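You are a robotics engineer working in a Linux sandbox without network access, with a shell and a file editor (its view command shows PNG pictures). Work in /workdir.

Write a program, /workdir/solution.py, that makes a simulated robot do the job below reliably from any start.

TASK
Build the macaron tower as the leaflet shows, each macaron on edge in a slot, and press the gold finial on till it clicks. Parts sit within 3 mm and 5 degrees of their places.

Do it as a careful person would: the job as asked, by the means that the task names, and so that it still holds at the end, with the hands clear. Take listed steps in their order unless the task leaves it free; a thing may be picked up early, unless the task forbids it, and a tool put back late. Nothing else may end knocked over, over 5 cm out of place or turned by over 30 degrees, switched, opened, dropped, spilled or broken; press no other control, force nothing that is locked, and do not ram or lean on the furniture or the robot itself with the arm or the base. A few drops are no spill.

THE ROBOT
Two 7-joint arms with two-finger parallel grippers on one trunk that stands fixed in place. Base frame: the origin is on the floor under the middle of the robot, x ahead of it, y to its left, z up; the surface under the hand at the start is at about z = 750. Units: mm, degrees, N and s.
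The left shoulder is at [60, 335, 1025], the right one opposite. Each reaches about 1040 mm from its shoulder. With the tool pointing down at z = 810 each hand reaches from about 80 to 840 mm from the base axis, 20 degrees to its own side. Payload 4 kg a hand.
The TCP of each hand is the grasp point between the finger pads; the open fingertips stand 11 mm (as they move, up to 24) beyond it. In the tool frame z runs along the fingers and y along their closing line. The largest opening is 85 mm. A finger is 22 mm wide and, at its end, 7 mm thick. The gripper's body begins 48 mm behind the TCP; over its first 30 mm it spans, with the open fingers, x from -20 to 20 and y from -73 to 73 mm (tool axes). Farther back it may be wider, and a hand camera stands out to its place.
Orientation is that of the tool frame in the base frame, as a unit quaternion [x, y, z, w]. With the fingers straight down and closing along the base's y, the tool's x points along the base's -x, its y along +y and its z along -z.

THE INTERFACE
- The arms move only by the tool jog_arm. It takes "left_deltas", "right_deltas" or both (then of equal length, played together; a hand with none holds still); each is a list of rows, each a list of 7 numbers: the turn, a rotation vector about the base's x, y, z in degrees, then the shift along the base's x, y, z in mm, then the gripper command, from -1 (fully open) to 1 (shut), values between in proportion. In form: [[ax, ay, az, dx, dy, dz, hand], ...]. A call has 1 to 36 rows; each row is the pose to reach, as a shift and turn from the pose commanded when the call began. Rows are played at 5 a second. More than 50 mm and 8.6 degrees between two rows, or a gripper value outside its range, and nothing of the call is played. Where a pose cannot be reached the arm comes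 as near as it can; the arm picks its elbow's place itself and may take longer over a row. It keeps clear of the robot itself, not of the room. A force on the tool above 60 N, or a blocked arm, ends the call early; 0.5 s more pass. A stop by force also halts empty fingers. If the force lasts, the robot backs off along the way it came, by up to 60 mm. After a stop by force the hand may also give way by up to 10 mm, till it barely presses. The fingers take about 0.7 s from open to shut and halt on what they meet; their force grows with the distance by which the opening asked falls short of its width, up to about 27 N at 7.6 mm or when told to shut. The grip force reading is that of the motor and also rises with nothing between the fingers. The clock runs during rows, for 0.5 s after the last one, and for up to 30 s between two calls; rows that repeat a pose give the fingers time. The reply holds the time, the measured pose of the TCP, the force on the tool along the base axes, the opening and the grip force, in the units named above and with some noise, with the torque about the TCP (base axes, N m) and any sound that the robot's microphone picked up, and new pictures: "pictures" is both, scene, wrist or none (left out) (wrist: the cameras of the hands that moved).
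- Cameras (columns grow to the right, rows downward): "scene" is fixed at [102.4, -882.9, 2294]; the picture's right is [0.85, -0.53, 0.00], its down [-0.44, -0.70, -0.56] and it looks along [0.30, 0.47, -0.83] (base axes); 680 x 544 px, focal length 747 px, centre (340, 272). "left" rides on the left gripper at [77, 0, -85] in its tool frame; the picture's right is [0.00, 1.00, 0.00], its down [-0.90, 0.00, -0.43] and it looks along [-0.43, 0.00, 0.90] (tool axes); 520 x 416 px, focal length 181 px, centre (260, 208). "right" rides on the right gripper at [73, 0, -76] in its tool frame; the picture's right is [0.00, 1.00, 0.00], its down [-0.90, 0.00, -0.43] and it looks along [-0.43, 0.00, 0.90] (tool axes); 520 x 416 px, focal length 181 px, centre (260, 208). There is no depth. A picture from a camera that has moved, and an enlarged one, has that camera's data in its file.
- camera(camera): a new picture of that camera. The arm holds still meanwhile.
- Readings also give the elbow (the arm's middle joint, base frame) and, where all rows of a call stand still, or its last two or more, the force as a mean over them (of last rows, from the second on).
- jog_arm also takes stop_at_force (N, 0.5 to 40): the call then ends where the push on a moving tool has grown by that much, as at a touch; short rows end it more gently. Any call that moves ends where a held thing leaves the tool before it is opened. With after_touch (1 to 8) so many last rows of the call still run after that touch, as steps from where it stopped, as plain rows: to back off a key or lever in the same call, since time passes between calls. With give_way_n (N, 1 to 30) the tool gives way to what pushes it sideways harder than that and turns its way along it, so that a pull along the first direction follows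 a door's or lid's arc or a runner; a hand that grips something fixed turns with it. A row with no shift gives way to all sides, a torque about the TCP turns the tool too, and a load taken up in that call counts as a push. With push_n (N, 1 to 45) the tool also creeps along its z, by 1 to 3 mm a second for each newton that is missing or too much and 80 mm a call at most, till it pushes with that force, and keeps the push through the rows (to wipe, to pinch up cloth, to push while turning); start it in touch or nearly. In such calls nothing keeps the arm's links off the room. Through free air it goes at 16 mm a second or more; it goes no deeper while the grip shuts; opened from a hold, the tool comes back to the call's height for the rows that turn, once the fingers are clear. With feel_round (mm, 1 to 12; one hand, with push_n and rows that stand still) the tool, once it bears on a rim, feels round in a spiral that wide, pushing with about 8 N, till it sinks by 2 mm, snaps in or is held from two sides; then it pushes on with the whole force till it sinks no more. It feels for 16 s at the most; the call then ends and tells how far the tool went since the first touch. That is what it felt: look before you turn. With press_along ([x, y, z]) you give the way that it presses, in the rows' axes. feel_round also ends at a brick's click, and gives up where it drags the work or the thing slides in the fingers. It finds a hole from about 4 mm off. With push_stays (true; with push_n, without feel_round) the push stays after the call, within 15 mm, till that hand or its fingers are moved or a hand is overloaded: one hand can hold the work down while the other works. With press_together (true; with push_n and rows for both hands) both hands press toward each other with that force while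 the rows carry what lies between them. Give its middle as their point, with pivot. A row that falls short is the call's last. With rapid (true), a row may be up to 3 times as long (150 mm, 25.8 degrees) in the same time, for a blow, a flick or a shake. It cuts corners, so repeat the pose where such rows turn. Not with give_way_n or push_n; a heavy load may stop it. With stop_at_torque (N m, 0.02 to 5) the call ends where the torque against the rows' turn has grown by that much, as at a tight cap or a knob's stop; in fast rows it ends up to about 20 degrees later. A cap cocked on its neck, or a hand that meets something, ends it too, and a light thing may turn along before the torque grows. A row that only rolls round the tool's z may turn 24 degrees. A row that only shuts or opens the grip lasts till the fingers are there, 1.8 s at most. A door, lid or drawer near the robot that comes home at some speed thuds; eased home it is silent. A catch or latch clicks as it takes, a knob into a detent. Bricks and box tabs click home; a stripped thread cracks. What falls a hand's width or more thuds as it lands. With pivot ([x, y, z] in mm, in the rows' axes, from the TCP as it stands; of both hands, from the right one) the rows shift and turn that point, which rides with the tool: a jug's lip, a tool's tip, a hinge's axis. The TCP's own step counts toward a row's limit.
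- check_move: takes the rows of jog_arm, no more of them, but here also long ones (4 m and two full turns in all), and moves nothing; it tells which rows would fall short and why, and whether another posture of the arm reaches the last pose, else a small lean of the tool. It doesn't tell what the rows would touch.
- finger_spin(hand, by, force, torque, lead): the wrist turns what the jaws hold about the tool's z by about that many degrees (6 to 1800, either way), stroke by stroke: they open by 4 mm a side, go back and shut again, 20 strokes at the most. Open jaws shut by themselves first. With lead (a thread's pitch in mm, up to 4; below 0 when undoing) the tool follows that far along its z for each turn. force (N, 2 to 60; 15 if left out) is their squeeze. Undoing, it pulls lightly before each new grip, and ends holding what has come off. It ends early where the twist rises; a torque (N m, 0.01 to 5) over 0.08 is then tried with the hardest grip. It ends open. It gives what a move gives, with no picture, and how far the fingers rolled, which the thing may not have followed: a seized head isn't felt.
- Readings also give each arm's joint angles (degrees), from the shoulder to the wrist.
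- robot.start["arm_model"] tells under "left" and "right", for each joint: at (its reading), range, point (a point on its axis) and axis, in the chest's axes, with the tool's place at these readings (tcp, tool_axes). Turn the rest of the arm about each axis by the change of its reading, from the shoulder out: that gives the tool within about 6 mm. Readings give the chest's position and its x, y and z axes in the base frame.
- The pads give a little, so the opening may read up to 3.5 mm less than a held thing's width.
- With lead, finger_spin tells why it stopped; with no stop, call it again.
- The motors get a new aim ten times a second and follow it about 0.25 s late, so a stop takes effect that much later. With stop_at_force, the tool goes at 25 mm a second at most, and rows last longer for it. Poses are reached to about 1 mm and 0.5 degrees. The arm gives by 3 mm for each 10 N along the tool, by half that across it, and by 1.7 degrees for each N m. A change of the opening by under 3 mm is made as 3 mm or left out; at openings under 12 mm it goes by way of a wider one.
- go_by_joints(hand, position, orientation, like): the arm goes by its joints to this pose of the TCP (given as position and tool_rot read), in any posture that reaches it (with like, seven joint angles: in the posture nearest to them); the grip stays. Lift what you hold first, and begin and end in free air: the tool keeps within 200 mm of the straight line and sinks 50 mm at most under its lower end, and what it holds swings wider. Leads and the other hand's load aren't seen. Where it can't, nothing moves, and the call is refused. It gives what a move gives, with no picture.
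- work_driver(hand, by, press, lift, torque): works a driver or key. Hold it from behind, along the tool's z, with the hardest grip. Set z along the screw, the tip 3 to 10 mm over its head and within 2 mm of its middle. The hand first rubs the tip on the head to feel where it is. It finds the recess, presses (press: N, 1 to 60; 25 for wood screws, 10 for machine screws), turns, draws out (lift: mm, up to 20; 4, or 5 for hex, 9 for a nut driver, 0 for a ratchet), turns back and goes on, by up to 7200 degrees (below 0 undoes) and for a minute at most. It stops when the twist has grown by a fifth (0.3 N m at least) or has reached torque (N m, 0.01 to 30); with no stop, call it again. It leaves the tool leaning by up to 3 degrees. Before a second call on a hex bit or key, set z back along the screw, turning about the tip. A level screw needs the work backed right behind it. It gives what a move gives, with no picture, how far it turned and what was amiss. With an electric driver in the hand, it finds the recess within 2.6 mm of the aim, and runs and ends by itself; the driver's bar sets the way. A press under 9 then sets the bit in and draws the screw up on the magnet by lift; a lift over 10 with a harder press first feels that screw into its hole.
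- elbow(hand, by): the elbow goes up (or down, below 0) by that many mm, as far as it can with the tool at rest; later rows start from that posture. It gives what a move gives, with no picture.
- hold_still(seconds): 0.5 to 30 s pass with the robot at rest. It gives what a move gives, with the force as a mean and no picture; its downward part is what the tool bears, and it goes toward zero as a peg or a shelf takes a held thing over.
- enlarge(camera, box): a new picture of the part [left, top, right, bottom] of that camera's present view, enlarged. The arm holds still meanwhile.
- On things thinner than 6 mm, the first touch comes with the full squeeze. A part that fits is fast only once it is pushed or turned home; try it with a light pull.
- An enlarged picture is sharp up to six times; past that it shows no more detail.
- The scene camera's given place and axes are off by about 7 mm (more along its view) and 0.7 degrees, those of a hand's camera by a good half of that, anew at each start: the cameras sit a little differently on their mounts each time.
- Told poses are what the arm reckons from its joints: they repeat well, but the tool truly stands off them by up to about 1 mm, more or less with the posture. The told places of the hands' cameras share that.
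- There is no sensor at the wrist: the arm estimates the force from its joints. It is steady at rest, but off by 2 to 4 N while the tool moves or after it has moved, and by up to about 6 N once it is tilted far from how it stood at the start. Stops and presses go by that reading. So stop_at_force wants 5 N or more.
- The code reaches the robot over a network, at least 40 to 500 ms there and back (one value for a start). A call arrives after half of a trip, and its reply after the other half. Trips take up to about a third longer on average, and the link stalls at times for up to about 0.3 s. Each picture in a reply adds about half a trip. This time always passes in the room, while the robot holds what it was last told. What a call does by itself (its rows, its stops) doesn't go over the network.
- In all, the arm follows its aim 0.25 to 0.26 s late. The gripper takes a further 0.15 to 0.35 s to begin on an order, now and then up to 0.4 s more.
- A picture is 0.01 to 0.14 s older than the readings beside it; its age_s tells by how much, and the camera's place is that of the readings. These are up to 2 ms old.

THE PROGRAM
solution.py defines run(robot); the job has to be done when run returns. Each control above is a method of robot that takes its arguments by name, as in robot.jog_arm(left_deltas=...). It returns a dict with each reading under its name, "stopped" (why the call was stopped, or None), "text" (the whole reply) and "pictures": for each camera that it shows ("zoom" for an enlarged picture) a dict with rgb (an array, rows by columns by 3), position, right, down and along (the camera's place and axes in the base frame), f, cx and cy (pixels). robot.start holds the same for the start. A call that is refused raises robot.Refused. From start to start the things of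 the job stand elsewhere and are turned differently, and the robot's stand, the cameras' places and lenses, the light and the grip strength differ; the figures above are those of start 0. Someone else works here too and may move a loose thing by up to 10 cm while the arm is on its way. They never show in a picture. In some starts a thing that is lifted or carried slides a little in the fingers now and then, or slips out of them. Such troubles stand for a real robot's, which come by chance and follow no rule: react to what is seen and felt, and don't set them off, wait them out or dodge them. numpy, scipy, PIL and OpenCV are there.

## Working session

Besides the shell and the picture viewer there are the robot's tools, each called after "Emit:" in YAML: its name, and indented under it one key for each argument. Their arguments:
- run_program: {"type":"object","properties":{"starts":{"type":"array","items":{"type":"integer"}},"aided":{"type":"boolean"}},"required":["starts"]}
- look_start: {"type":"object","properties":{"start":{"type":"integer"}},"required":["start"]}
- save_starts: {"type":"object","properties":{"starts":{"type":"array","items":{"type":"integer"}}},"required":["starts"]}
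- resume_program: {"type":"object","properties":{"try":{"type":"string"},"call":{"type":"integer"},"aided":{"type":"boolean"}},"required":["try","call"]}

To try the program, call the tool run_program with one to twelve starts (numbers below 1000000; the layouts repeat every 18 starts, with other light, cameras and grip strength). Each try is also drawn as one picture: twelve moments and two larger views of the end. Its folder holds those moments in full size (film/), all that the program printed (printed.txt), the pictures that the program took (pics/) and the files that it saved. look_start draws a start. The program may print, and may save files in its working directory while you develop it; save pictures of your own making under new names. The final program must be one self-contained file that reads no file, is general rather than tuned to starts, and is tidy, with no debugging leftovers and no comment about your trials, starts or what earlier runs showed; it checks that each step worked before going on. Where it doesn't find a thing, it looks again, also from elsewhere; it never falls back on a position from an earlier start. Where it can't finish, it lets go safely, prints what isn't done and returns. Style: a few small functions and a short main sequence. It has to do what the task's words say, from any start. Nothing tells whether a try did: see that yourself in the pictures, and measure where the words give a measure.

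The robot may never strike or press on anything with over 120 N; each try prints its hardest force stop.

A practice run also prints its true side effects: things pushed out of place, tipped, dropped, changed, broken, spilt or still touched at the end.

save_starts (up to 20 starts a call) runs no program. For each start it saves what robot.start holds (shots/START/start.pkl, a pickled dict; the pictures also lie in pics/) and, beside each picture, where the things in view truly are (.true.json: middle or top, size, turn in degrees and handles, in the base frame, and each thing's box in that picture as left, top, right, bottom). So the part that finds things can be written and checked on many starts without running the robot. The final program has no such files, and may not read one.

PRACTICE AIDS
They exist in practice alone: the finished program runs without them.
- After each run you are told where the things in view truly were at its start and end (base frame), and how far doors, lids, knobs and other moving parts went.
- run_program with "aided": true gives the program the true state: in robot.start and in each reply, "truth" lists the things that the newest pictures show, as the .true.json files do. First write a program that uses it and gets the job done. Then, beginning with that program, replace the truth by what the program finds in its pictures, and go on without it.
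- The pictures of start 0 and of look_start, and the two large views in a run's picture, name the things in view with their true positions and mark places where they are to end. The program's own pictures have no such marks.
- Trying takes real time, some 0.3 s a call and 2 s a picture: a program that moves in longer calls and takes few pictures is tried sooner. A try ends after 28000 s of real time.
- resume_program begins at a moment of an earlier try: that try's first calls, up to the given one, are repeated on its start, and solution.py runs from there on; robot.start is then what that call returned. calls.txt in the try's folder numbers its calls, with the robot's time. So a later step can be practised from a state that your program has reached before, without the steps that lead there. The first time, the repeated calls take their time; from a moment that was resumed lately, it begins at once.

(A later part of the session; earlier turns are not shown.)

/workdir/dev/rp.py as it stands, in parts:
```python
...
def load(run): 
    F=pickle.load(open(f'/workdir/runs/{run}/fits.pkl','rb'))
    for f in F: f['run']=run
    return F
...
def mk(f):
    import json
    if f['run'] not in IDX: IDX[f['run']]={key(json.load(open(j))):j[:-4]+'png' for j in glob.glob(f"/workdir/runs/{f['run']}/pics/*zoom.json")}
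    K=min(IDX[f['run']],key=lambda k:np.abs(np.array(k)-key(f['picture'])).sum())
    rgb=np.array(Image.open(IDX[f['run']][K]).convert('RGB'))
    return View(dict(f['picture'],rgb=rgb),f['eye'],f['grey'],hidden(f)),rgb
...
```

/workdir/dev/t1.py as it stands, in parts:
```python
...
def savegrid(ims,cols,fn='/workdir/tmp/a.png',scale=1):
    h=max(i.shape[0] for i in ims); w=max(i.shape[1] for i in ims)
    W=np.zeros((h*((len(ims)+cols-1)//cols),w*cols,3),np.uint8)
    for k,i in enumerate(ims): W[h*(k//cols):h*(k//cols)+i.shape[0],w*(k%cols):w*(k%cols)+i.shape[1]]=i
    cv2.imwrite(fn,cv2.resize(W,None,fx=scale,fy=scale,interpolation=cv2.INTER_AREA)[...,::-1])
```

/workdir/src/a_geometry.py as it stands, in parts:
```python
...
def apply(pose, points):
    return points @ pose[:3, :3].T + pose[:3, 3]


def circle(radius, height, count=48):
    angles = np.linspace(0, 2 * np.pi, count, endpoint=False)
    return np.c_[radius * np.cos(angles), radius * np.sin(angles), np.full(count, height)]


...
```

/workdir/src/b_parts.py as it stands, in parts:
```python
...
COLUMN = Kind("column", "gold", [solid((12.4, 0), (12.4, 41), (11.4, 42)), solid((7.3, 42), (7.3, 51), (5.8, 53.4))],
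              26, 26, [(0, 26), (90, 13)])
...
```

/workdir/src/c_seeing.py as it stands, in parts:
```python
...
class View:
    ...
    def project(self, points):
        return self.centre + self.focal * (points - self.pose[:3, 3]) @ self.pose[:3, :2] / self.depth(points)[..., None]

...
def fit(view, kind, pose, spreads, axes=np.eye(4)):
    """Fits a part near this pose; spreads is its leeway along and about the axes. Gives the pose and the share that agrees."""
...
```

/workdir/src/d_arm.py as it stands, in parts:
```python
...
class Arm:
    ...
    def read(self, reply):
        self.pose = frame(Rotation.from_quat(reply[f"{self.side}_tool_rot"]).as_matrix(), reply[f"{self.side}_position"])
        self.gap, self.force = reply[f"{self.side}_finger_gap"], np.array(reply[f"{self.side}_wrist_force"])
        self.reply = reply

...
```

```bash
cd /workdir && grep -v '#[0-9]*     ' runs/010_start0/log.txt | grep -v ' SEE ' | cut -c1-190 | sed -n 8,200p; ls runs/010_start0/pics | head -20; ls runs/007_start3/pics | head -30
```

```text
178s #122 CHOOSE purple macaron right cost 0.40 seat 3 at [ 481.1 -265.1  771.5] lean 10 camz -0.17 head -78 width 40 depth 10.0 cpu 0.8
199s #127 FIT pick 0.30 88 d [  1.8   8.1   0.   -0.    0.  -23.2] purple macaron [ 482.8 -257.   771.5] tilt 90.0 az 78 | err [-0.2  1.  -8.5] tyaw 11.0 ttilt 90
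199s #127 TROUBLE the purple macaron is not where it was
259s #178 SURVEY missing [] cpu 9.1
259s #178 CHOOSE purple macaron right cost 0.41 seat 3 at [ 480.8 -265.   771.5] lean 10 camz -0.17 head -80 width 40 depth 10.0 cpu 0.8
274s #183 FIT pick 0.26 88 d [  2.    8.9   0.   -0.   -0.  -19.2] purple macaron [ 482.8 -256.1  771.5] tilt 90.0 az 81 | err [-0.2  1.9 -8.5] tyaw 11.0 ttilt 90
274s #183 TROUBLE the purple macaron is not where it was
322s #229 SURVEY missing [] cpu 7.8
322s #229 CHOOSE purple macaron left cost 0.85 seat 4 at [560.1 274.1 781.5] lean 0 camz -0.00 head 6 width 26 depth 4.8 cpu 0.7
341s #235 FIT pick 0.91 86 d [ 0.5  1.5  0.   0.   0.  -3.1] purple macaron [560.6 275.6 781.5] tilt 90.0 az 93 | err [1.6 1.6 1.5] tyaw 3.0 ttilt 90
348s #238 LOWER short -0.5 off [ 0.2  0.  -0.5  0.2 -0.1 -0.2] cpu 0.0
352s #242 FIT check_grip 0.73 60 d [-0.9 -0.5  2.2 -0.8 -0.2 -0.7] purple macaron [558.9 275.8 824.4] tilt 90.9 az 94 | err [-0.1  0.8 -0.6] tyaw 3.0 ttilt 89
352s #242 PLAN_DELIVERY lean 1 camz 0.01 head -63 cpu 0.0
360s #247 FIT check_tower 0.89 209 d [ 1.2  2.2 -0.9  0.  -0.   0. ] base [640.3 -11.7 774.2] tilt 0.1 az -158 yaw -170.4 | err [0.3 1.3 1.2] tyaw -80.0 ttilt 0 dyaw -0.4
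360s #249 FIT check_grip 0.75 56 d [-0.5 -0.1 -1.  -0.1 -0.2  0.3] purple macaron [616.1  27.5 896.4] tilt 89.7 az 27 | err [0.1 1.5 0.4] tyaw -63.0 ttilt 91
365s #253 FIT check_grip 0.84 56 d [ 0.  -0.1 -0.5 -0.   0.7  0.1] purple macaron [608.5  50.  813.2] tilt 90.1 az 27 | err [0.5 1.  0.2] tyaw -63.0 ttilt 90
371s #255 LOWER short 0.5 off [ 0.1 -0.2  0.5  0.1  0.1  0.1] cpu 0.0
376s #260 FIT put_on_tower 0.84 86 d [ 0.9 -0.4  0.2  0.1 -0.2 -0.5] purple macaron [608.7  49.9 785. ] tilt 89.7 az 27 | err [0.7 0.9 1. ] tyaw -63.0 ttilt 90
376s #260 CHOOSE purple macaron right cost 0.87 seat 1 at [ 544.8 -187.9  781.5] lean 0 camz 0.00 head 9 width 26 depth 4.8 cpu 0.5
388s #266 FIT pick 0.90 86 d [ 0.9 -0.2  0.   0.   0.   0.7] purple macaron [ 545.7 -188.1  781.5] tilt 90.0 az 100 | err [ 0.7 -1.1  1.5] tyaw 11.0 ttilt 90
395s #269 LOWER short -0.5 off [-0.2 -0.2 -0.5  0.3  0.   0.1] cpu 0.0
399s #273 FIT check_grip 0.86 57 d [-0.7  0.5 -0.1  1.1  0.3  0.5] purple macaron [ 545.2 -188.7  826.6] tilt 89.0 az 100 | err [0.2 0.3 1.6] tyaw 10.0 ttilt 90
399s #273 PLAN_DELIVERY lean 1 camz -0.01 head 82 cpu 0.0
408s #278 FIT check_tower 0.77 206 d [-1.1 -2.3  0.6 -0.   0.  -0.4] base [639.1 -14.  774.8] tilt 0.1 az -167 yaw -170.8 | err [-0.9 -1.   1.8] tyaw -80.0 ttilt 0 dyaw -0.8
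408s #280 FIT check_grip 0.83 57 d [-0.8 -0.4 -0.7 -0.8  0.6 -0.6] purple macaron [631.9 -55.1 897.4] tilt 91.0 az 172 | err [-0.1 -0.1  2.4] tyaw 83.0 ttilt 89
413s #284 FIT check_grip 0.83 59 d [ 0.5 -0.1 -0.3 -0.1 -1.  -0.1] purple macaron [628.7 -82.3 813.3] tilt 90.4 az 171 | err [-0.3 -0.3  2.3] tyaw 81.0 ttilt 90
419s #286 LOWER short 0.3 off [ 0.   0.   0.3 -0.1  0.2 -0.4] cpu 0.0
424s #291 FIT put_on_tower 0.87 86 d [-0.  -0.5  0.4  0.1 -0.1 -0.5] purple macaron [628.4 -83.7 785.8] tilt 90.1 az 171 | err [-0.6 -0.7  1.8] tyaw 81.0 ttilt 90
424s #291 CHOOSE purple macaron left cost 0.88 seat 0 at [639.8 162.3 781.5] lean 0 camz -0.00 head 2 width 26 depth 4.8 cpu 0.3
435s #297 FIT pick 0.91 86 d [0.5 1.2 0.  0.  0.  0.3] purple macaron [640.3 163.5 781.5] tilt 90.0 az 93 | err [1.3 1.5 1.5] tyaw 3.0 ttilt 90
443s #300 LOWER short 0.2 off [ 0.5  0.5  0.2 -0.  -0.   0. ] cpu 0.0
447s #304 FIT check_grip 0.69 58 d [-0.4 -0.6  1.7 -1.   0.1 -0.9] purple macaron [639.  164.  824.7] tilt 91.0 az 94 | err [ 0.   1.  -0.3] tyaw 3.0 ttilt 90
447s #304 PLAN_DELIVERY lean 1 camz -0.00 head 8 cpu 0.0
454s #309 FIT check_tower 0.70 210 d [ 0.8  2.2 -0.8  0.  -0.   0.5] base [639.9 -11.8 774. ] tilt 0.1 az -161 yaw -170.3 | err [-0.1  1.2  1. ] tyaw -80.0 ttilt 0 dyaw -0.3
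454s #311 FIT check_grip 0.77 60 d [-0.6 -0.3 -0.  -0.2 -0.6 -0.2] purple macaron [593.3 -22.3 893.8] tilt 90.5 az 99 | err [ 0.3  0.7 -0.2] tyaw 8.0 ttilt 90
459s #315 FIT check_grip 0.83 58 d [ 0.9 -0.  -0.6  0.3 -0.7  0.3] purple macaron [571.6 -22.4 813.3] tilt 89.5 az 100 | err [0.6 0.6 0.3] tyaw 9.0 ttilt 91
464s #317 LOWER short 0.1 off [-0.5 -0.4  0.1 -0.1  0.   0. ] cpu 0.0
470s #322 FIT put_on_tower 0.71 86 d [ 0.3  0.2  0.2  0.4  0.  -1.5] purple macaron [571.2 -23.4 784.8] tilt 89.6 az 98 | err [1.2 1.6 0.8] tyaw 8.0 ttilt 90
470s #322 CHOOSE purple macaron left cost 0.96 seat 0 at [566.1 158.5 781.5] lean 0 camz -0.00 head 5 width 26 depth 4.8 cpu 0.1
477s #327 FIT pick 0.91 86 d [ 0.1  1.2 -0.   0.   0.  -1.7] purple macaron [566.2 159.7 781.5] tilt 90.0 az 93 | err [1.2 0.7 1.5] tyaw 3.0 ttilt 90
485s #330 LOWER short -0.5 off [-0.1 -0.1 -0.5  0.1 -0.1 -0.1] cpu 0.0
489s #334 FIT check_grip 0.84 58 d [-0.5 -0.3  1.4 -0.4 -1.  -0.4] purple macaron [565.5 160.3 824.6] tilt 90.4 az 93 | err [ 0.5  1.3 -0.4] tyaw 3.0 ttilt 90
489s #334 PLAN_DELIVERY lean 16 camz 0.28 head -27 cpu 0.0
496s #339 FIT check_tower 0.77 208 d [ 0.4  0.3 -0.3  0.  -0.  -0.2] base [640.4 -11.5 773.7] tilt 0.1 az -161 yaw -170.6 | err [0.4 1.5 0.7] tyaw -80.0 ttilt 0 dyaw -0.6
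496s #341 FIT check_grip 0.83 58 d [-0.7 -0.3 -0.1 -0.2 -0.5 -0.1] purple macaron [568.   23.1 876.5] tilt 90.3 az 64 | err [ 0.   1.1 -0.5] tyaw -27.0 ttilt 90
502s #345 FIT check_grip 0.85 59 d [ 0.2 -0.   1.8  0.4  0.5  0.3] purple macaron [703.3 -42.7 809.9] tilt 89.7 az 64 | err [1.3 1.3 1.9] tyaw -27.0 ttilt 91
507s #347 LOWER short 1.4 off [ 0.3 -0.4  1.4  0.2 -0.2  0.1] cpu 0.0
514s #352 FIT put_on_tower 0.84 93 d [-0.9  0.9  0.3  0.3 -0.2  0.4] purple macaron [702.1 -41.9 784.7] tilt 90.4 az -116 | err [1.1 1.1 0.7] tyaw -26.0 ttilt 90
514s #352 CHOOSE purple macaron right cost 1.06 seat 0 at [ 482.5 -258.7  781.5] lean 0 camz -0.00 head 12 width 26 depth 4.8 cpu 0.0
524s #359 FIT pick 0.91 86 d [ 0.6  0.   0.   0.   0.  -1.7] purple macaron [ 483.1 -258.7  781.5] tilt 90.0 az 100 | err [ 0.1 -0.7  1.5] tyaw 11.0 ttilt 90
532s #362 LOWER short 0.1 off [ 0.1  0.3  0.1 -0.2 -0.2 -0.3] cpu 0.0
536s #366 FIT check_grip 0.86 57 d [-0.5  0.4  0.1  0.9  0.2  0.6] purple macaron [ 482.2 -259.2  826.7] tilt 89.1 az 100 | err [-0.8 -0.2  1.7] tyaw 10.0 ttilt 90
536s #366 PLAN_DELIVERY lean 15 camz 0.26 head 46 cpu 0.0
543s #371 FIT check_tower 0.62 208 d [-1.3 -2.4  0.6  0.  -0.  -0.5] base [639.1 -13.8 774.3] tilt 0.1 az -156 yaw -171.0 | err [-0.9 -0.8  1.3] tyaw -80.0 ttilt 0 dyaw -1.0
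543s #373 FIT check_grip 0.85 59 d [-0.1 -0.2  1.7 -0.6 -0.1 -0.1] purple macaron [584.5 -67.2 877. ] tilt 90.8 az 135 | err [-0.5 -0.2  2. ] tyaw 46.0 ttilt 89
549s #377 FIT check_grip 0.88 59 d [ 0.6 -0.  -0.5 -0.2  0.8 -0. ] purple macaron [688.7  35.6 813.3] tilt 90.0 az 135 | err [-1.3 -0.4  1.3] tyaw 45.0 ttilt 90
555s #379 LOWER short 0.7 off [ 0.4  0.1  0.7  0.3 -0.3  0.2] cpu 0.0
561s #384 FIT put_on_tower 0.86 92 d [-0.9 -0.9  0.4  0.6  0.7  0.8] purple macaron [687.8  34.7 785.4] tilt 90.9 az -44 | err [-0.2 -0.3  1.4] tyaw 46.0 ttilt 90
561s #384 CHOOSE column right cost 0.22 seat 0 at [ 519.6 -397.8  777.5] lean 0 camz 0.00 head -4 width 26 depth 10.0 cpu 0.3
569s #390 FIT pick 0.71 52 d [ 1.3  0.1 -0.  -0.   0.  -1.1] column [ 520.9 -397.7  778. ] tilt 0.0 az 64 | err [-0.1 -0.7  2. ] tyaw -154.0 ttilt 0
577s #393 LOWER short 0.1 off [-0.5  0.   0.1  0.   0.1 -0. ] cpu 0.0
581s #397 FIT check_grip 0.80 49 d [-1.3  0.2  1.2  0.3  0.7 -0. ] column [ 519.8 -398.1  821.9] tilt 0.7 az 161 | err [-1.2 -0.1 -0.1] tyaw -154.0 ttilt 0
581s #397 PLAN_DELIVERY lean 1 camz -0.01 head 9 cpu 0.0
588s #402 FIT check_tower 0.70 211 d [ 0.2  0.1  0.4 -0.   0.   0.1] base [639.3 -13.8 774.7] tilt 0.1 az -156 yaw -170.9 | err [-0.7 -0.8  1.7] tyaw -80.0 ttilt 0 dyaw -0.9
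588s #404 FIT check_grip 0.68 53 d [-1.3  0.1  1.2  0.3  0.9 -0. ] column [594.2 -22.1 899.6] tilt 1.0 az -147 | err [-1.8 -0.1 -1.4] tyaw -139.0 ttilt 1
594s #408 FIT check_grip 0.80 51 d [-0.5  0.3  0.7 -0.2  1.4  0. ] column [638.9 -13.5 841. ] tilt 1.3 az -179 | err [-3.1 -0.5 -2. ] tyaw -139.0 ttilt 2
599s #410 LOWER short 0.1 off [-0.8 -0.2  0.1  0.2  0.2 -0.3] cpu 0.0
605s #415 FIT put_on_tower 0.73 52 d [ 0.2  0.4  0.  -0.3  1.3 -0.2] column [639.5 -13.4 813.8] tilt 1.2 az 11 | err [ 0.5 -0.4  2.8] tyaw -139.0 ttilt 0
605s #415 CHOOSE large tier left cost 0.19 seat 0 at [769.4 253.5 775.5] lean 10 camz 0.17 head -20 width 30 depth 10.0 cpu 0.1
618s #422 FIT pick 0.93 208 d [-1.2 -0.1 -0.   0.  -0.  -0. ] large tier [768.2 253.4 767.9] tilt 0.0 az 28 yaw 0.0 | err [ 0.2  1.4 -0.1] tyaw -90.0 ttilt 0 dyaw 0.0
626s #425 LOWER short -0.2 off [ 0.   0.5 -0.2  0.  -0.  -0.2] cpu 0.0
629s #429 FIT check_grip 0.82 117 d [-0.7 -0.2  0.3  1.3  0.9  0.5] large tier [767.9 253.6 811.8] tilt 1.7 az -140 yaw -0.3 | err [-0.1  0.6 -1.2] tyaw -90.0 ttilt 0 dyaw -0.3
629s #429 PLAN_DELIVERY lean 9 camz 0.16 head -10 cpu 0.0
637s #434 FIT check_tower 0.58 127 d [ 0.2  2.  -0.3  0.  -0.   1.1] base [639.5 -11.7 774.4] tilt 0.1 az -151 yaw -169.8 | err [-0.5  1.3  1.4] tyaw -80.0 ttilt 0 dyaw 0.2
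637s #436 FIT check_grip 0.89 118 d [ 0.7 -0.1 -0.3 -0.3 -0.8 -0. ] large tier [492.3  17.7 902.1] tilt 0.9 az -10 yaw 9.7 | err [0.3 0.7 0.1] tyaw -80.0 ttilt 1 dyaw -0.3
643s #440 FIT check_grip 0.85 117 d [-0.1 -0.2 -0.3 -0.   0.1 -0.1] large tier [639.4 -12.3 876.5] tilt 0.2 az -147 yaw 10.3 | err [ 0.4  0.7 -0.5] tyaw -80.0 ttilt 1 dyaw 0.3
649s #442 LOWER short 0.1 off [-0.1  0.4  0.1  0.1 -0.1  0.1] cpu 0.0
654s #447 FIT put_on_tower 0.93 208 d [ 0.5 -0.4 -4.8  1.4  0.1  0.2] large tier [639.9 -12.1 842.7] tilt 1.4 az -89 yaw -169.6 | err [0.9 0.9 0.7] tyaw -80.0 ttilt 0 dyaw 0.4
654s #447 CHOOSE teal macaron left cost 0.88 seat 3 at [563.1 216.4 781.5] lean 0 camz -0.00 head 1 width 26 depth 4.8 cpu 0.3
663s #453 FIT pick 0.90 86 d [-0.3  1.5 -0.   0.   0.   1.2] teal macaron [562.9 217.9 781.5] tilt 90.0 az 93 | err [0.9 0.9 1.5] tyaw 3.0 ttilt 90
670s #456 LOWER short 0.3 off [ 0.2 -0.   0.3  0.1  0.3  0.2] cpu 0.0
674s #460 FIT check_grip 0.75 60 d [-0.4 -0.5  2.2 -0.6 -0.2 -0.7] teal macaron [561.9 218.6 824.1] tilt 90.6 az 93 | err [-0.1  0.6 -0.9] tyaw 2.0 ttilt 90
674s #460 PLAN_DELIVERY lean 9 camz 0.15 head -81 cpu 0.0
683s #465 FIT check_tower 0.91 208 d [ 0.  -0.4 -0.4  0.   0.  -0.1] large tier [639.9 -12.4 842.3] tilt 1.4 az -89 yaw -169.6 | err [0.9 0.6 0.3] tyaw -80.0 ttilt 0 dyaw 0.4
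683s #467 FIT check_grip 0.83 58 d [-0.   0.1 -1.2  0.3  0.6  0.5] teal macaron [627.3  51.2 949.8] tilt 89.6 az 10 | err [0.3 1.2 0.8] tyaw -81.0 ttilt 91
689s #471 FIT check_grip 0.82 59 d [-0.4 -0.  -0.3  0.1 -1.1  0.2] teal macaron [629.8  41.7 877.7] tilt 89.5 az 10 | err [0.8 0.7 0.7] tyaw -81.0 ttilt 91
694s #473 LOWER short -0.2 off [-0.5  0.2 -0.2 -0.  -0.1  0. ] cpu 0.0
700s #478 FIT put_on_tower 0.87 86 d [ 0.3 -1.   0.2  0.2  0.1 -0.2] teal macaron [630.4  40.6 849.5] tilt 89.9 az 10 | err [0.4 1.6 1.5] tyaw -80.0 ttilt 90
700s #478 CHOOSE teal macaron left cost 0.89 seat 0 at [633.9 278.  781.5] lean 0 camz 0.00 head 7 width 26 depth 4.8 cpu 0.1
709s #483 FIT pick 0.91 86 d [ 0.4  1.8  0.   0.   0.  -4. ] teal macaron [634.3 279.7 781.5] tilt 90.0 az 93 | err [1.3 1.7 1.5] tyaw 3.0 ttilt 90
717s #486 LOWER short -0.8 off [ 0.2  0.4 -0.8  0.2 -0.1 -0.2] cpu 0.0
720s #490 FIT check_grip 0.74 58 d [-0.7 -0.5  2.2 -0.8  0.1 -0.7] teal macaron [632.8 280.4 824. ] tilt 90.8 az 94 | err [-0.2  0.4 -1. ] tyaw 3.0 ttilt 90
720s #490 PLAN_DELIVERY lean 6 camz 0.09 head 9 cpu 0.0
728s #495 FIT check_tower 0.86 208 d [-0.1  0.4 -0.2  0.  -0.  -0.1] large tier [639.8 -12.  842.1] tilt 1.4 az -89 yaw -169.8 | err [0.8 1.  0.1] tyaw -80.0 ttilt 0 dyaw 0.2
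728s #497 FIT check_grip 0.83 58 d [ 0.3 -0.1 -1.   0.1 -0.6  0.2] teal macaron [583.8 -25.6 952.4] tilt 88.6 az 101 | err [-0.2  1.4 -0.6] tyaw 10.0 ttilt 92
733s #501 FIT check_grip 0.83 59 d [ 0.6 -0.1 -0.3  0.1 -0.7  0.1] teal macaron [586.2 -21.4 875.5] tilt 88.3 az 100 | err [ 0.2  0.6 -0.5] tyaw 9.0 ttilt 92
739s #503 LOWER short 0.6 off [-0.  -0.   0.6  0.  -0.2  0. ] cpu 0.0
744s #508 FIT put_on_tower 0.87 86 d [ 2.1 -1.   0.2  0.1 -0.1  2.8] teal macaron [587.8 -23.  847.6] tilt 88.5 az 103 | err [ 0.8  2.  -0.4] tyaw 13.0 ttilt 90
744s #508 TROUBLE no teal macaron is in sight and within reach
781s #539 SURVEY missing [] cpu 5.2
781s #539 TROUBLE no teal macaron is in sight and within reach
824s #572 SURVEY missing [] cpu 5.4
824s #572 CHOOSE teal macaron right cost 1.03 seat 1 at [ 492.7 -315.9  781.5] lean 0 camz 0.00 head 11 width 26 depth 4.8 cpu 0.1
835s #577 FIT pick 0.91 86 d [ 1.1  0.1 -0.   0.   0.  -1.2] teal macaron [ 493.8 -315.8  781.5] tilt 90.0 az 100 | err [-0.2 -0.8  1.5] tyaw 11.0 ttilt 90
842s #580 LOWER short -0.2 off [ 0.4 -0.3 -0.2 -0.2 -0.1  0.2] cpu 0.0
846s #584 FIT check_grip 0.81 58 d [-0.9  0.6  1.3  1.2 -0.9  0.9] teal macaron [ 493.  -316.5  825.4] tilt 88.8 az 99 | err [-1.  -0.5  0.4] tyaw 11.0 ttilt 90
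846s #584 PLAN_DELIVERY lean 16 camz 0.28 head 11 cpu 0.0
854s #589 FIT check_tower 0.81 200 d [-1.2 -2.4  0.6 -0.  -0.   3.5] large tier [638.6 -14.4 842.7] tilt 1.4 az -87 yaw -166.3 | err [-0.4 -1.4  0.7] tyaw -76.0 ttilt 0 dyaw -0.3
854s #591 FIT check_grip 0.84 57 d [ 0.6  0.1 -1.3  0.3 -0.1 -0.1] teal macaron [560.9 -27.9 940.3] tilt 88.4 az 100 | err [-1.1 -0.9  0.3] tyaw 11.0 ttilt 90
860s #595 FIT check_grip 0.83 57 d [ 0.3 -0.  -0.3 -0.1  0.1 -0.2] teal macaron [692.4  -1.1 877. ] tilt 88.6 az 104 | err [-0.6 -0.1  2. ] tyaw 14.0 ttilt 90
866s #597 LOWER short 1.0 off [ 0.2  0.2  1.  -0.4  0.1 -0. ] cpu 0.0
872s #602 FIT put_on_tower 0.89 91 d [-1.6 -1.   0.3 -0.5 -0.1 -0.2] teal macaron [690.4  -2.5 848.8] tilt 90.9 az -77 | err [-0.6 -0.5  0.8] tyaw 13.0 ttilt 90
872s #602 TROUBLE no teal macaron is in sight and within reach
911s #637 SURVEY missing [] cpu 5.8
911s #637 TROUBLE no teal macaron is in sight and within reach
956s #674 SURVEY missing [] cpu 6.5
956s #674 TROUBLE no teal macaron is in sight and within reach
1001s #709 SURVEY missing [] cpu 5.9
1001s #709 TROUBLE no teal macaron is in sight and within reach
1045s #744 SURVEY missing [] cpu 5.6
1045s #744 TROUBLE no teal macaron is in sight and within reach
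1085s #777 SURVEY missing [] cpu 4.7
1085s #777 TROUBLE no teal macaron is in sight and within reach
1128s #813 SURVEY missing [] cpu 5.5
1128s #813 TROUBLE the teal macaron could not be set
000_left.json
000_left.png
000_right.json
000_right.png
000_scene.json
000_scene.png
005_left.json
005_left.png
006_zoom.json
006_zoom.png
010_left.json
010_left.png
011_zoom.json
011_zoom.png
012_zoom.json
012_zoom.png
017_left.json
017_left.png
018_zoom.json
018_zoom.png
000_left.json
000_left.png
000_right.json
000_right.png
000_scene.json
000_scene.png
004_left.json
004_left.png
006_left.json
006_left.png
009_left.json
009_left.png
011_left.json
011_left.png
014_left.json
014_left.png
015_zoom.json
015_zoom.png
017_left.json
017_left.png
018_zoom.json
018_zoom.png
021_left.json
021_left.png
022_zoom.json
022_zoom.png
026_left.json
026_left.png
027_zoom.json
027_zoom.png
```

```bash
cd /workdir && grep -E '#(49[89]|50[0-7]|47[1-6]|44[0-5]|40[89]|41[0-3]) ' runs/010_start0/log.txt | cut -c1-220; cat runs/010_start0/printed.txt | tail -30 | cut -c1-300
```

```text
594s #408 FIT check_grip 0.80 51 d [-0.5  0.3  0.7 -0.2  1.4  0. ] column [638.9 -13.5 841. ] tilt 1.3 az -179 | err [-3.1 -0.5 -2. ] tyaw -139.0 ttilt 2
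596s #409     jog r [642.3 -12.4 844.2] F [-1.0, 1.2, -1.0] gap 25.7 21.3 q [ 28  62  -1  42   0  79 -19] elb -161 9  
599s #410     jog r [641.9 -12.9 829.8] F [-2.6, 2.1, 0.9] gap 25.7 20.8 q [ 28  63  -1  42   0  78 -19] elb -160 8  
599s #410 LOWER short 0.1 off [-0.8 -0.2  0.1  0.2  0.2 -0.3] cpu 0.0
601s #411     jog r [642.7 -13.3 829.8] F [-0.4, 0.6, -0.7] gap 37.7 0.0 q [ 28  63  -1  42   0  78 -19] elb -162   
603s #412     jog r [642.6 -13.2 875.1] F [-0.3, 0.0, -1.4] gap 37.7 0.0 q [ 28  61  -1  38   0  84 -19] elb -164   
605s #413     jog r [602.4 -19.7 947.5] F [-1.4, 1.0, 0.6] gap 37.7 0.1 q [ 29  51  -1  45   0  87 -21] elb -178   
643s #440 FIT check_grip 0.85 117 d [-0.1 -0.2 -0.3 -0.   0.1 -0.1] large tier [639.4 -12.3 876.5] tilt 0.2 az -147 yaw 10.3 | err [ 0.4  0.7 -0.5] tyaw -80.0 ttilt 1 dyaw 0.3
646s #441     jog l [637.2 -11.  881.2] F [0.1, 0.3, -1.7] gap 30.0 23.4 q [ 32  50   1  60   3  60 -23] elb 163 9  
649s #442     jog l [637.  -10.7 867.8] F [-0.3, 0.4, -1.6] gap 30.0 22.9 q [ 32  51   1  61   3  58 -23] elb 161 8  
649s #442 LOWER short 0.1 off [-0.1  0.4  0.1  0.1 -0.1  0.1] cpu 0.0
651s #443     jog l [637.  -10.7 868.1] F [-0.3, 0.6, -0.2] gap 42.0 0.2 q [ 32  51   1  61   3  58 -23] elb 161   
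653s #444     jog l [636.9 -10.8 913. ] F [-0.8, 1.8, 0.0] gap 42.0 0.1 q [ 32  49   1  57   2  65 -23] elb 166   
654s #445     jog l [570.3   3.  948. ] F [0.1, 0.8, -1.3] gap 42.0 0.0 q [ 34  38   1  72   3  61 -26] elb 189   
689s #471 FIT check_grip 0.82 59 d [-0.4 -0.  -0.3  0.1 -1.1  0.2] teal macaron [629.8  41.7 877.7] tilt 89.5 az 10 | err [0.8 0.7 0.7] tyaw -81.0 ttilt 91
692s #472     jog l [629.5  43.5 884.5] F [0.1, 0.5, 0.0] gap 25.7 3.8 q [22 48 -2 63 -7 63 59] elb 215 9  
694s #473     jog l [628.6  43.6 870.1] F [-0.2, 0.8, 1.1] gap 25.7 3.3 q [22 49 -2 64 -7 61 60] elb 213 8  
694s #473 LOWER short -0.2 off [-0.5  0.2 -0.2 -0.  -0.1  0. ] cpu 0.0
696s #474     jog l [628.7  43.6 870.3] F [-0.3, 0.7, 1.2] gap 37.7 0.0 q [22 49 -2 64 -7 61 60] elb 214   
698s #475     jog l [629.4  43.8 915.3] F [-0.7, 0.9, -0.6] gap 37.7 0.0 q [22 47 -2 60 -6 68 59] elb 218   
700s #476     jog l [625.9  54.2 999.1] F [-0.2, 0.9, -0.6] gap 37.7 0.0 q [21 43 -2 52 -6 79 58] elb 231   
732s #498     jog l [584.7 -23.8 918.6] F [0.4, 1.6, 0.1] gap 25.9 2.4 q [ 37  48   2  56   5  74 -47] elb 143   
733s #499     jog l [585.  -23.  895.3] F [0.8, -0.1, -0.6] gap 25.9 2.4 q [ 38  49   2  58   5  70 -48] elb 139   
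733s #501 FIT check_grip 0.83 59 d [ 0.6 -0.1 -0.3  0.1 -0.7  0.1] teal macaron [586.2 -21.4 875.5] tilt 88.3 az 100 | err [ 0.2  0.6 -0.5] tyaw 9.0 ttilt 92
736s #502     jog l [584.7 -23.9 881.8] F [0.5, 1.7, -0.2] gap 25.9 2.5 q [ 38  50   2  60   5  67 -48] elb 137 9  
739s #503     jog l [584.2 -23.5 868.8] F [0.6, 0.2, -0.3] gap 25.9 2.6 q [ 38  50   2  62   5  65 -48] elb 135 8  
739s #503 LOWER short 0.6 off [-0.  -0.   0.6  0.  -0.2  0. ] cpu 0.0
741s #504     jog l [584.1 -23.4 868.7] F [0.6, 0.3, -0.3] gap 37.7 0.0 q [ 38  50   2  62   5  65 -48] elb 135   
743s #505     jog l [584.1 -23.3 914.4] F [0.6, 1.4, -0.6] gap 37.7 0.0 q [ 38  48   2  58   5  71 -48] elb 142   
744s #506     jog l [ 578.9  -28.4 1000.5] F [-0.1, 1.2, -0.5] gap 37.7 0.0 q [ 39  45   2  47   5  84 -47] elb 148   
Looking again: the purple macaron is not where it was.
Looking again: the purple macaron is not where it was.
Looking again: no teal macaron is in sight and within reach.
Looking again: no teal macaron is in sight and within reach.
Looking again: no teal macaron is in sight and within reach.
Looking again: no teal macaron is in sight and within reach.
Looking again: no teal macaron is in sight and within reach.
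Looking again: no teal macaron is in sight and within reach.
Looking again: no teal macaron is in sight and within reach.
Looking again: no teal macaron is in sight and within reach.
Stopped: the teal macaron could not be set. Not done: teal macaron, column, small tier, white macaron, white macaron, white macaron, finial
```

View /workdir/runs/010_start0/film.png

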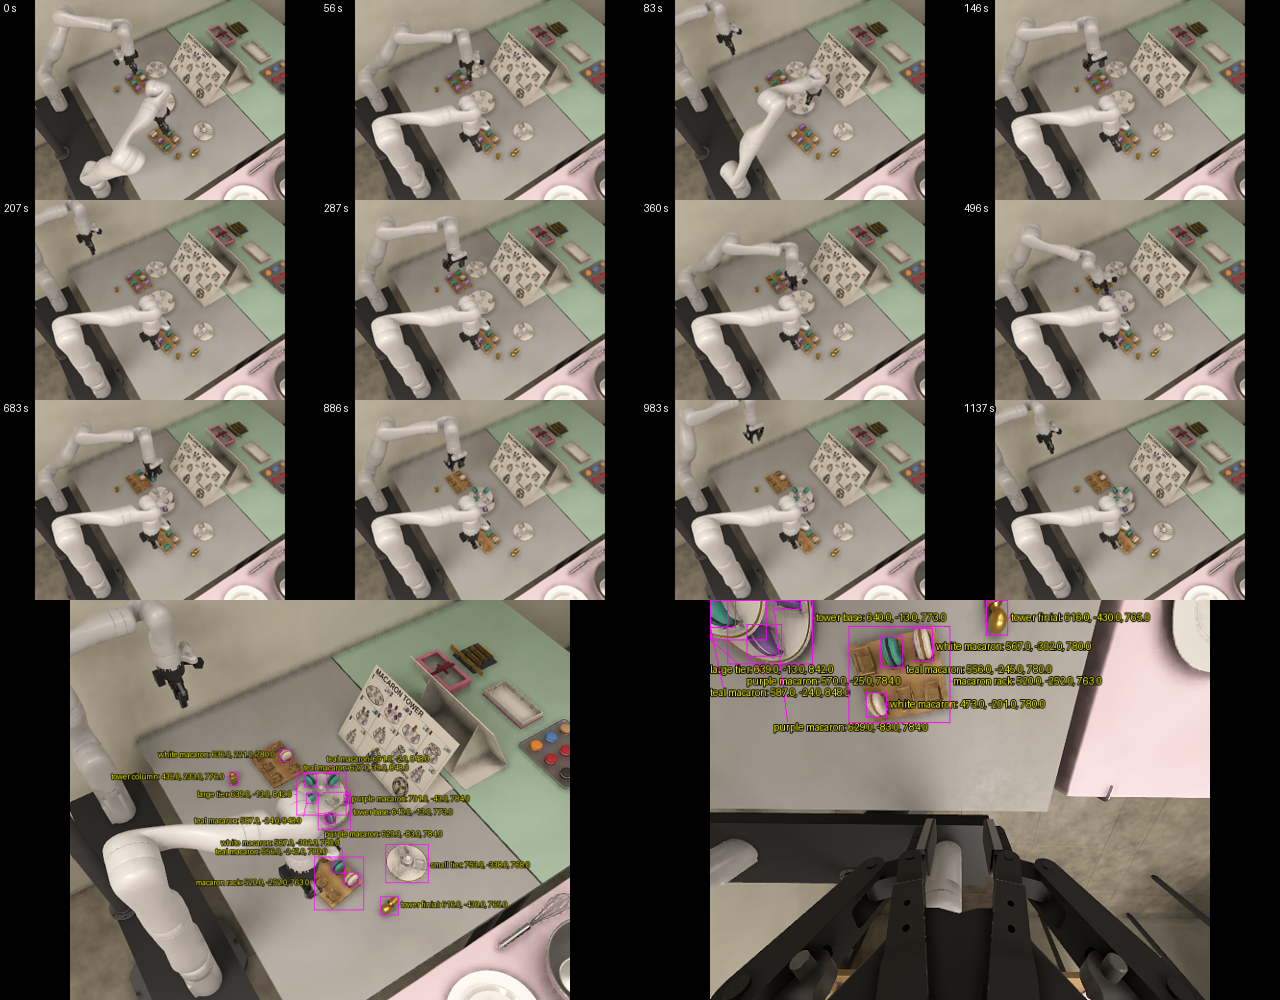

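```bash
cd /workdir && cat > dev/q.py <<'E'
exec(open('/workdir/dev/rp.py').read().split("if __name__")[0])
F=load('010_start0')
for f in F:
    if f['who']=='put_on_tower' or f['n'] in (390,408,422): print(f['n'],f['true'])
import json
for s in (0,3,7):
  for fn in glob.glob(f'/workdir/shots/{s}/pics/*.true.json'):
    T=json.load(open(fn))
    T=T if isinstance(T,list) else T.get('things',T)
    for t in T:
        if 'rack' in t['name'] or 'finial' in t['name']: print(s,t)
E
python3 dev/q.py | cut -c1-260
```

```text
260 {'name': 'purple macaron', 'centre': [608.0, 49.0, 784.0], 'size': [40.0, 40.0, 26.0], 'yaw': -63.0, 'tilt': 90, 'foot_top_z': [764.0, 804.0]}
291 {'name': 'purple macaron', 'centre': [629.0, -83.0, 784.0], 'size': [40.0, 40.0, 26.0], 'yaw': 81.0, 'tilt': 90, 'foot_top_z': [764.0, 804.0]}
322 {'name': 'purple macaron', 'centre': [570.0, -25.0, 784.0], 'size': [40.0, 40.0, 26.0], 'yaw': 8.0, 'tilt': 90, 'foot_top_z': [764.0, 804.0]}
352 {'name': 'purple macaron', 'centre': [701.0, -43.0, 784.0], 'size': [40.0, 40.0, 26.0], 'yaw': -26.0, 'tilt': 90, 'foot_top_z': [758.0, 810.0]}
384 {'name': 'purple macaron', 'centre': [688.0, 35.0, 784.0], 'size': [40.0, 40.0, 26.0], 'yaw': 46.0, 'tilt': 90, 'foot_top_z': [758.0, 810.0]}
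390 {'name': 'tower column', 'centre': [521.0, -397.0, 776.0], 'size': [26.0, 26.0, 53.0], 'yaw': -154.0, 'tilt': 0, 'foot_top_z': [750.0, 803.0]}
408 {'name': 'tower column', 'centre': [642.0, -13.0, 843.0], 'size': [26.0, 26.0, 53.0], 'yaw': -139.0, 'tilt': 2, 'foot_top_z': [816.0, 870.0]}
415 {'name': 'tower column', 'centre': [639.0, -13.0, 811.0], 'size': [26.0, 26.0, 53.0], 'yaw': -139.0, 'tilt': 0, 'foot_top_z': [784.0, 837.0]}
422 {'name': 'large tier', 'centre': [768.0, 252.0, 768.0], 'size': [162.0, 162.0, 37.0], 'yaw': -90.0, 'tilt': 0, 'foot_top_z': [750.0, 787.0]}
447 {'name': 'large tier', 'centre': [639.0, -13.0, 842.0], 'size': [162.0, 162.0, 37.0], 'yaw': -80.0, 'tilt': 0, 'foot_top_z': [824.0, 861.0]}
478 {'name': 'teal macaron', 'centre': [630.0, 39.0, 848.0], 'size': [40.0, 40.0, 26.0], 'yaw': -80.0, 'tilt': 90, 'foot_top_z': [826.0, 870.0]}
508 {'name': 'teal macaron', 'centre': [587.0, -25.0, 848.0], 'size': [40.0, 40.0, 26.0], 'yaw': 13.0, 'tilt': 90, 'foot_top_z': [828.0, 868.0]}
602 {'name': 'teal macaron', 'centre': [691.0, -2.0, 848.0], 'size': [40.0, 40.0, 26.0], 'yaw': 13.0, 'tilt': 90, 'foot_top_z': [822.0, 874.0]}
```

```bash
cd /workdir && cat > dev/q.py <<'E'
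exec(open('/workdir/dev/rp.py').read().split("if __name__")[0])
F=load('010_start0')
ims=[]
for f in F:
    if f['n'] in (122,390,397,404,408,415) and f['kind']=='column':
        v,rgb=mk(f); im=rgb.copy()
        T=f['pose'].copy()
        if f['n'] in (122,390): T[2,3]=750; 
        T,s=fit(v,COLUMN,T,(5,5,.1,.1,.1,1)) if f['n'] in (122,390) else (T,0)
        for r,h in ((13,0),(13,40),(7,40),(7,53)):
            for p in v.project(apply(T,circle(r,h,36))): cv2.circle(im,(int((p[0]-.5)*16),int((p[1]-.5)*16)),14,(0,255,255),-1,cv2.LINE_AA,4)
        ims.append(im); print(f['n'],T[:3,3],f['true'])
savegrid(ims,3)
E
python3 dev/q.py | cut -c1-260
```

```text
122 [ 519.63 -398.84  750.  ] {'name': 'tower column', 'centre': [521.0, -397.0, 776.0], 'size': [26.0, 26.0, 53.0], 'yaw': -154.0, 'tilt': 0, 'foot_top_z': [750.0, 803.0]}
390 [ 520.3  -397.66  750.  ] {'name': 'tower column', 'centre': [521.0, -397.0, 776.0], 'size': [26.0, 26.0, 53.0], 'yaw': -154.0, 'tilt': 0, 'foot_top_z': [750.0, 803.0]}
397 [ 520.14 -398.24  795.38] {'name': 'tower column', 'centre': [521.0, -398.0, 822.0], 'size': [26.0, 26.0, 53.0], 'yaw': -154.0, 'tilt': 0, 'foot_top_z': [795.0, 848.0]}
404 [594.63 -21.87 873.07] {'name': 'tower column', 'centre': [596.0, -22.0, 901.0], 'size': [26.0, 26.0, 53.0], 'yaw': -139.0, 'tilt': 1, 'foot_top_z': [874.0, 927.0]}
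408 [639.53 -13.53 814.5 ] {'name': 'tower column', 'centre': [642.0, -13.0, 843.0], 'size': [26.0, 26.0, 53.0], 'yaw': -139.0, 'tilt': 2, 'foot_top_z': [816.0, 870.0]}
415 [638.92 -13.47 787.31] {'name': 'tower column', 'centre': [639.0, -13.0, 811.0], 'size': [26.0, 26.0, 53.0], 'yaw': -139.0, 'tilt': 0, 'foot_top_z': [784.0, 837.0]}
```

View /workdir/tmp/a.png

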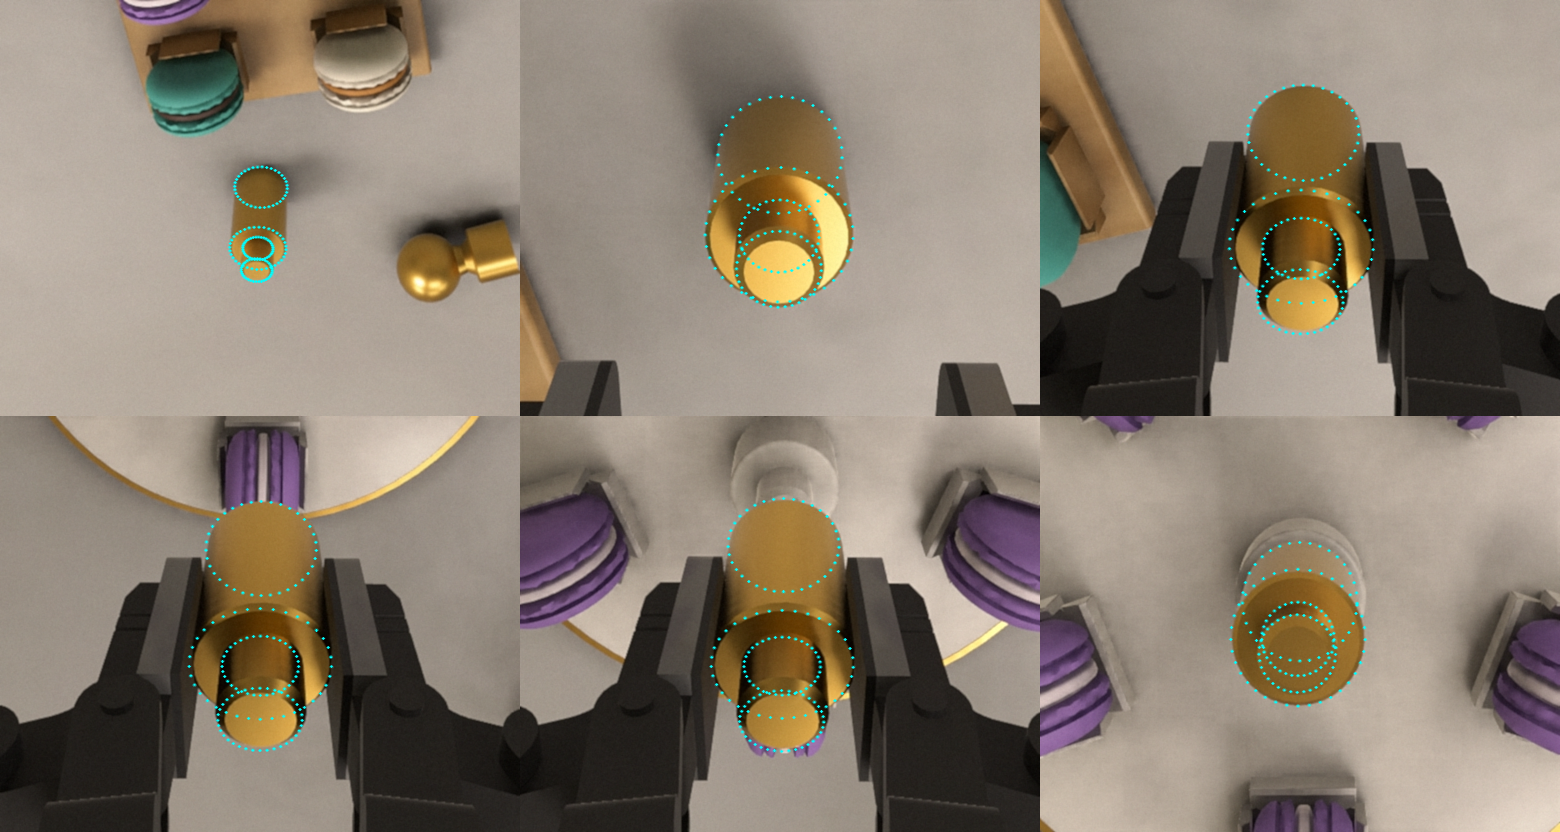

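```bash
cd /workdir && cat dev/t2.py | head -30; cat > dev/q.py <<'E'
exec(open('/workdir/dev/rp.py').read().split("if __name__")[0])
import json
def wides(run):
    out=[]
    for j in sorted(glob.glob(f'/workdir/runs/{run}/pics/*_left.json')+glob.glob(f'/workdir/runs/{run}/pics/*_right.json')):
        c=json.load(open(j))
        if c['position'][2]>1100 and '000_' not in j: out.append((j,c))
    return out
for run in sorted(glob.glob('/workdir/runs/007_*')):
    w=wides(run.split('/')[-1]); print(run[-8:],[(j[-14:-5],np.round(c['position']).astype(int).tolist()) for j,c in w][:8])
E
python3 dev/q.py | cut -c1-300 | head -4
```

```text
exec(open('/workdir/dev/t1.py').read())
import time
log=pickle.load(open('runs/005_start11/log.pkl','rb')); D={d['name']:d for d in log}
e=np.load('tmp/eye11.npy'); eye=frame(Rotation.from_rotvec(e[:3],degrees=True).as_matrix(),e[3:6])
grey=np.array([141,137,127.],np.float32)
def V(n):
    d=D[n]; c=list(d['pictures'].values())[0]; T=frame(d['R'],d['p'])
    return View(c,eye,grey,[apply(T,box(*b)) for b in hand_boxes(d['gap'])[:7]]),c['rgb']
def ground(v,z):
    r=v.pose[:3,:3]@np.r_[(np.array([260,208])-v.centre)/v.focal,1]; return v.pose[:3,3]+r*(z-v.pose[2,3])/r[2]
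ims=[]
for n in('fin0z','fin1z','fin2z','col0z','col1z','mac0z','mac1z','mac2z','small0z'):
    v,rgb=V(n); t=time.time()
    if n[:3]=='fin': p=ground(V('fin0z')[0],765); H=[(FINIAL,shift(p)@turn(Z,a)@turn(Y,86)@shift(-30*Z)) for a in range(0,360,30)]
    if n[:3]=='col': p=ground(V('col0z')[0],776); H=[(COLUMN,shift(p-26*Z))]
    if n[:3]=='mac': p=ground(V('mac0z')[0],780); H=[(k,shift(p)@turn(Z,a)@turn(Y,90)) for a in range(0,180,30) for k in MACARONS]
    if n[:3]=='sma': H=[(SMALL,shift(e[10:13])@turn(Z,a)) for a in range(0,120,10)]
    r=[(fit(v,k,T,[10,10,1,1,1,20]),k) for k,T in H]; (T,s),k=max(r,key=lambda x:x[0][1])
    print(n,k.name,T[:3,3],T[:3,2],twist(X,T[:3,0],Z).round(1),round(s,2),np.array([x[0][1] for x in r]),round((time.time()-t)/len(H),3))
    ims.append(draw(v,k,T,rgb,n))
savegrid(ims,3)
7_start0 []
7_start1 []
_start13 []
_start14 []
```

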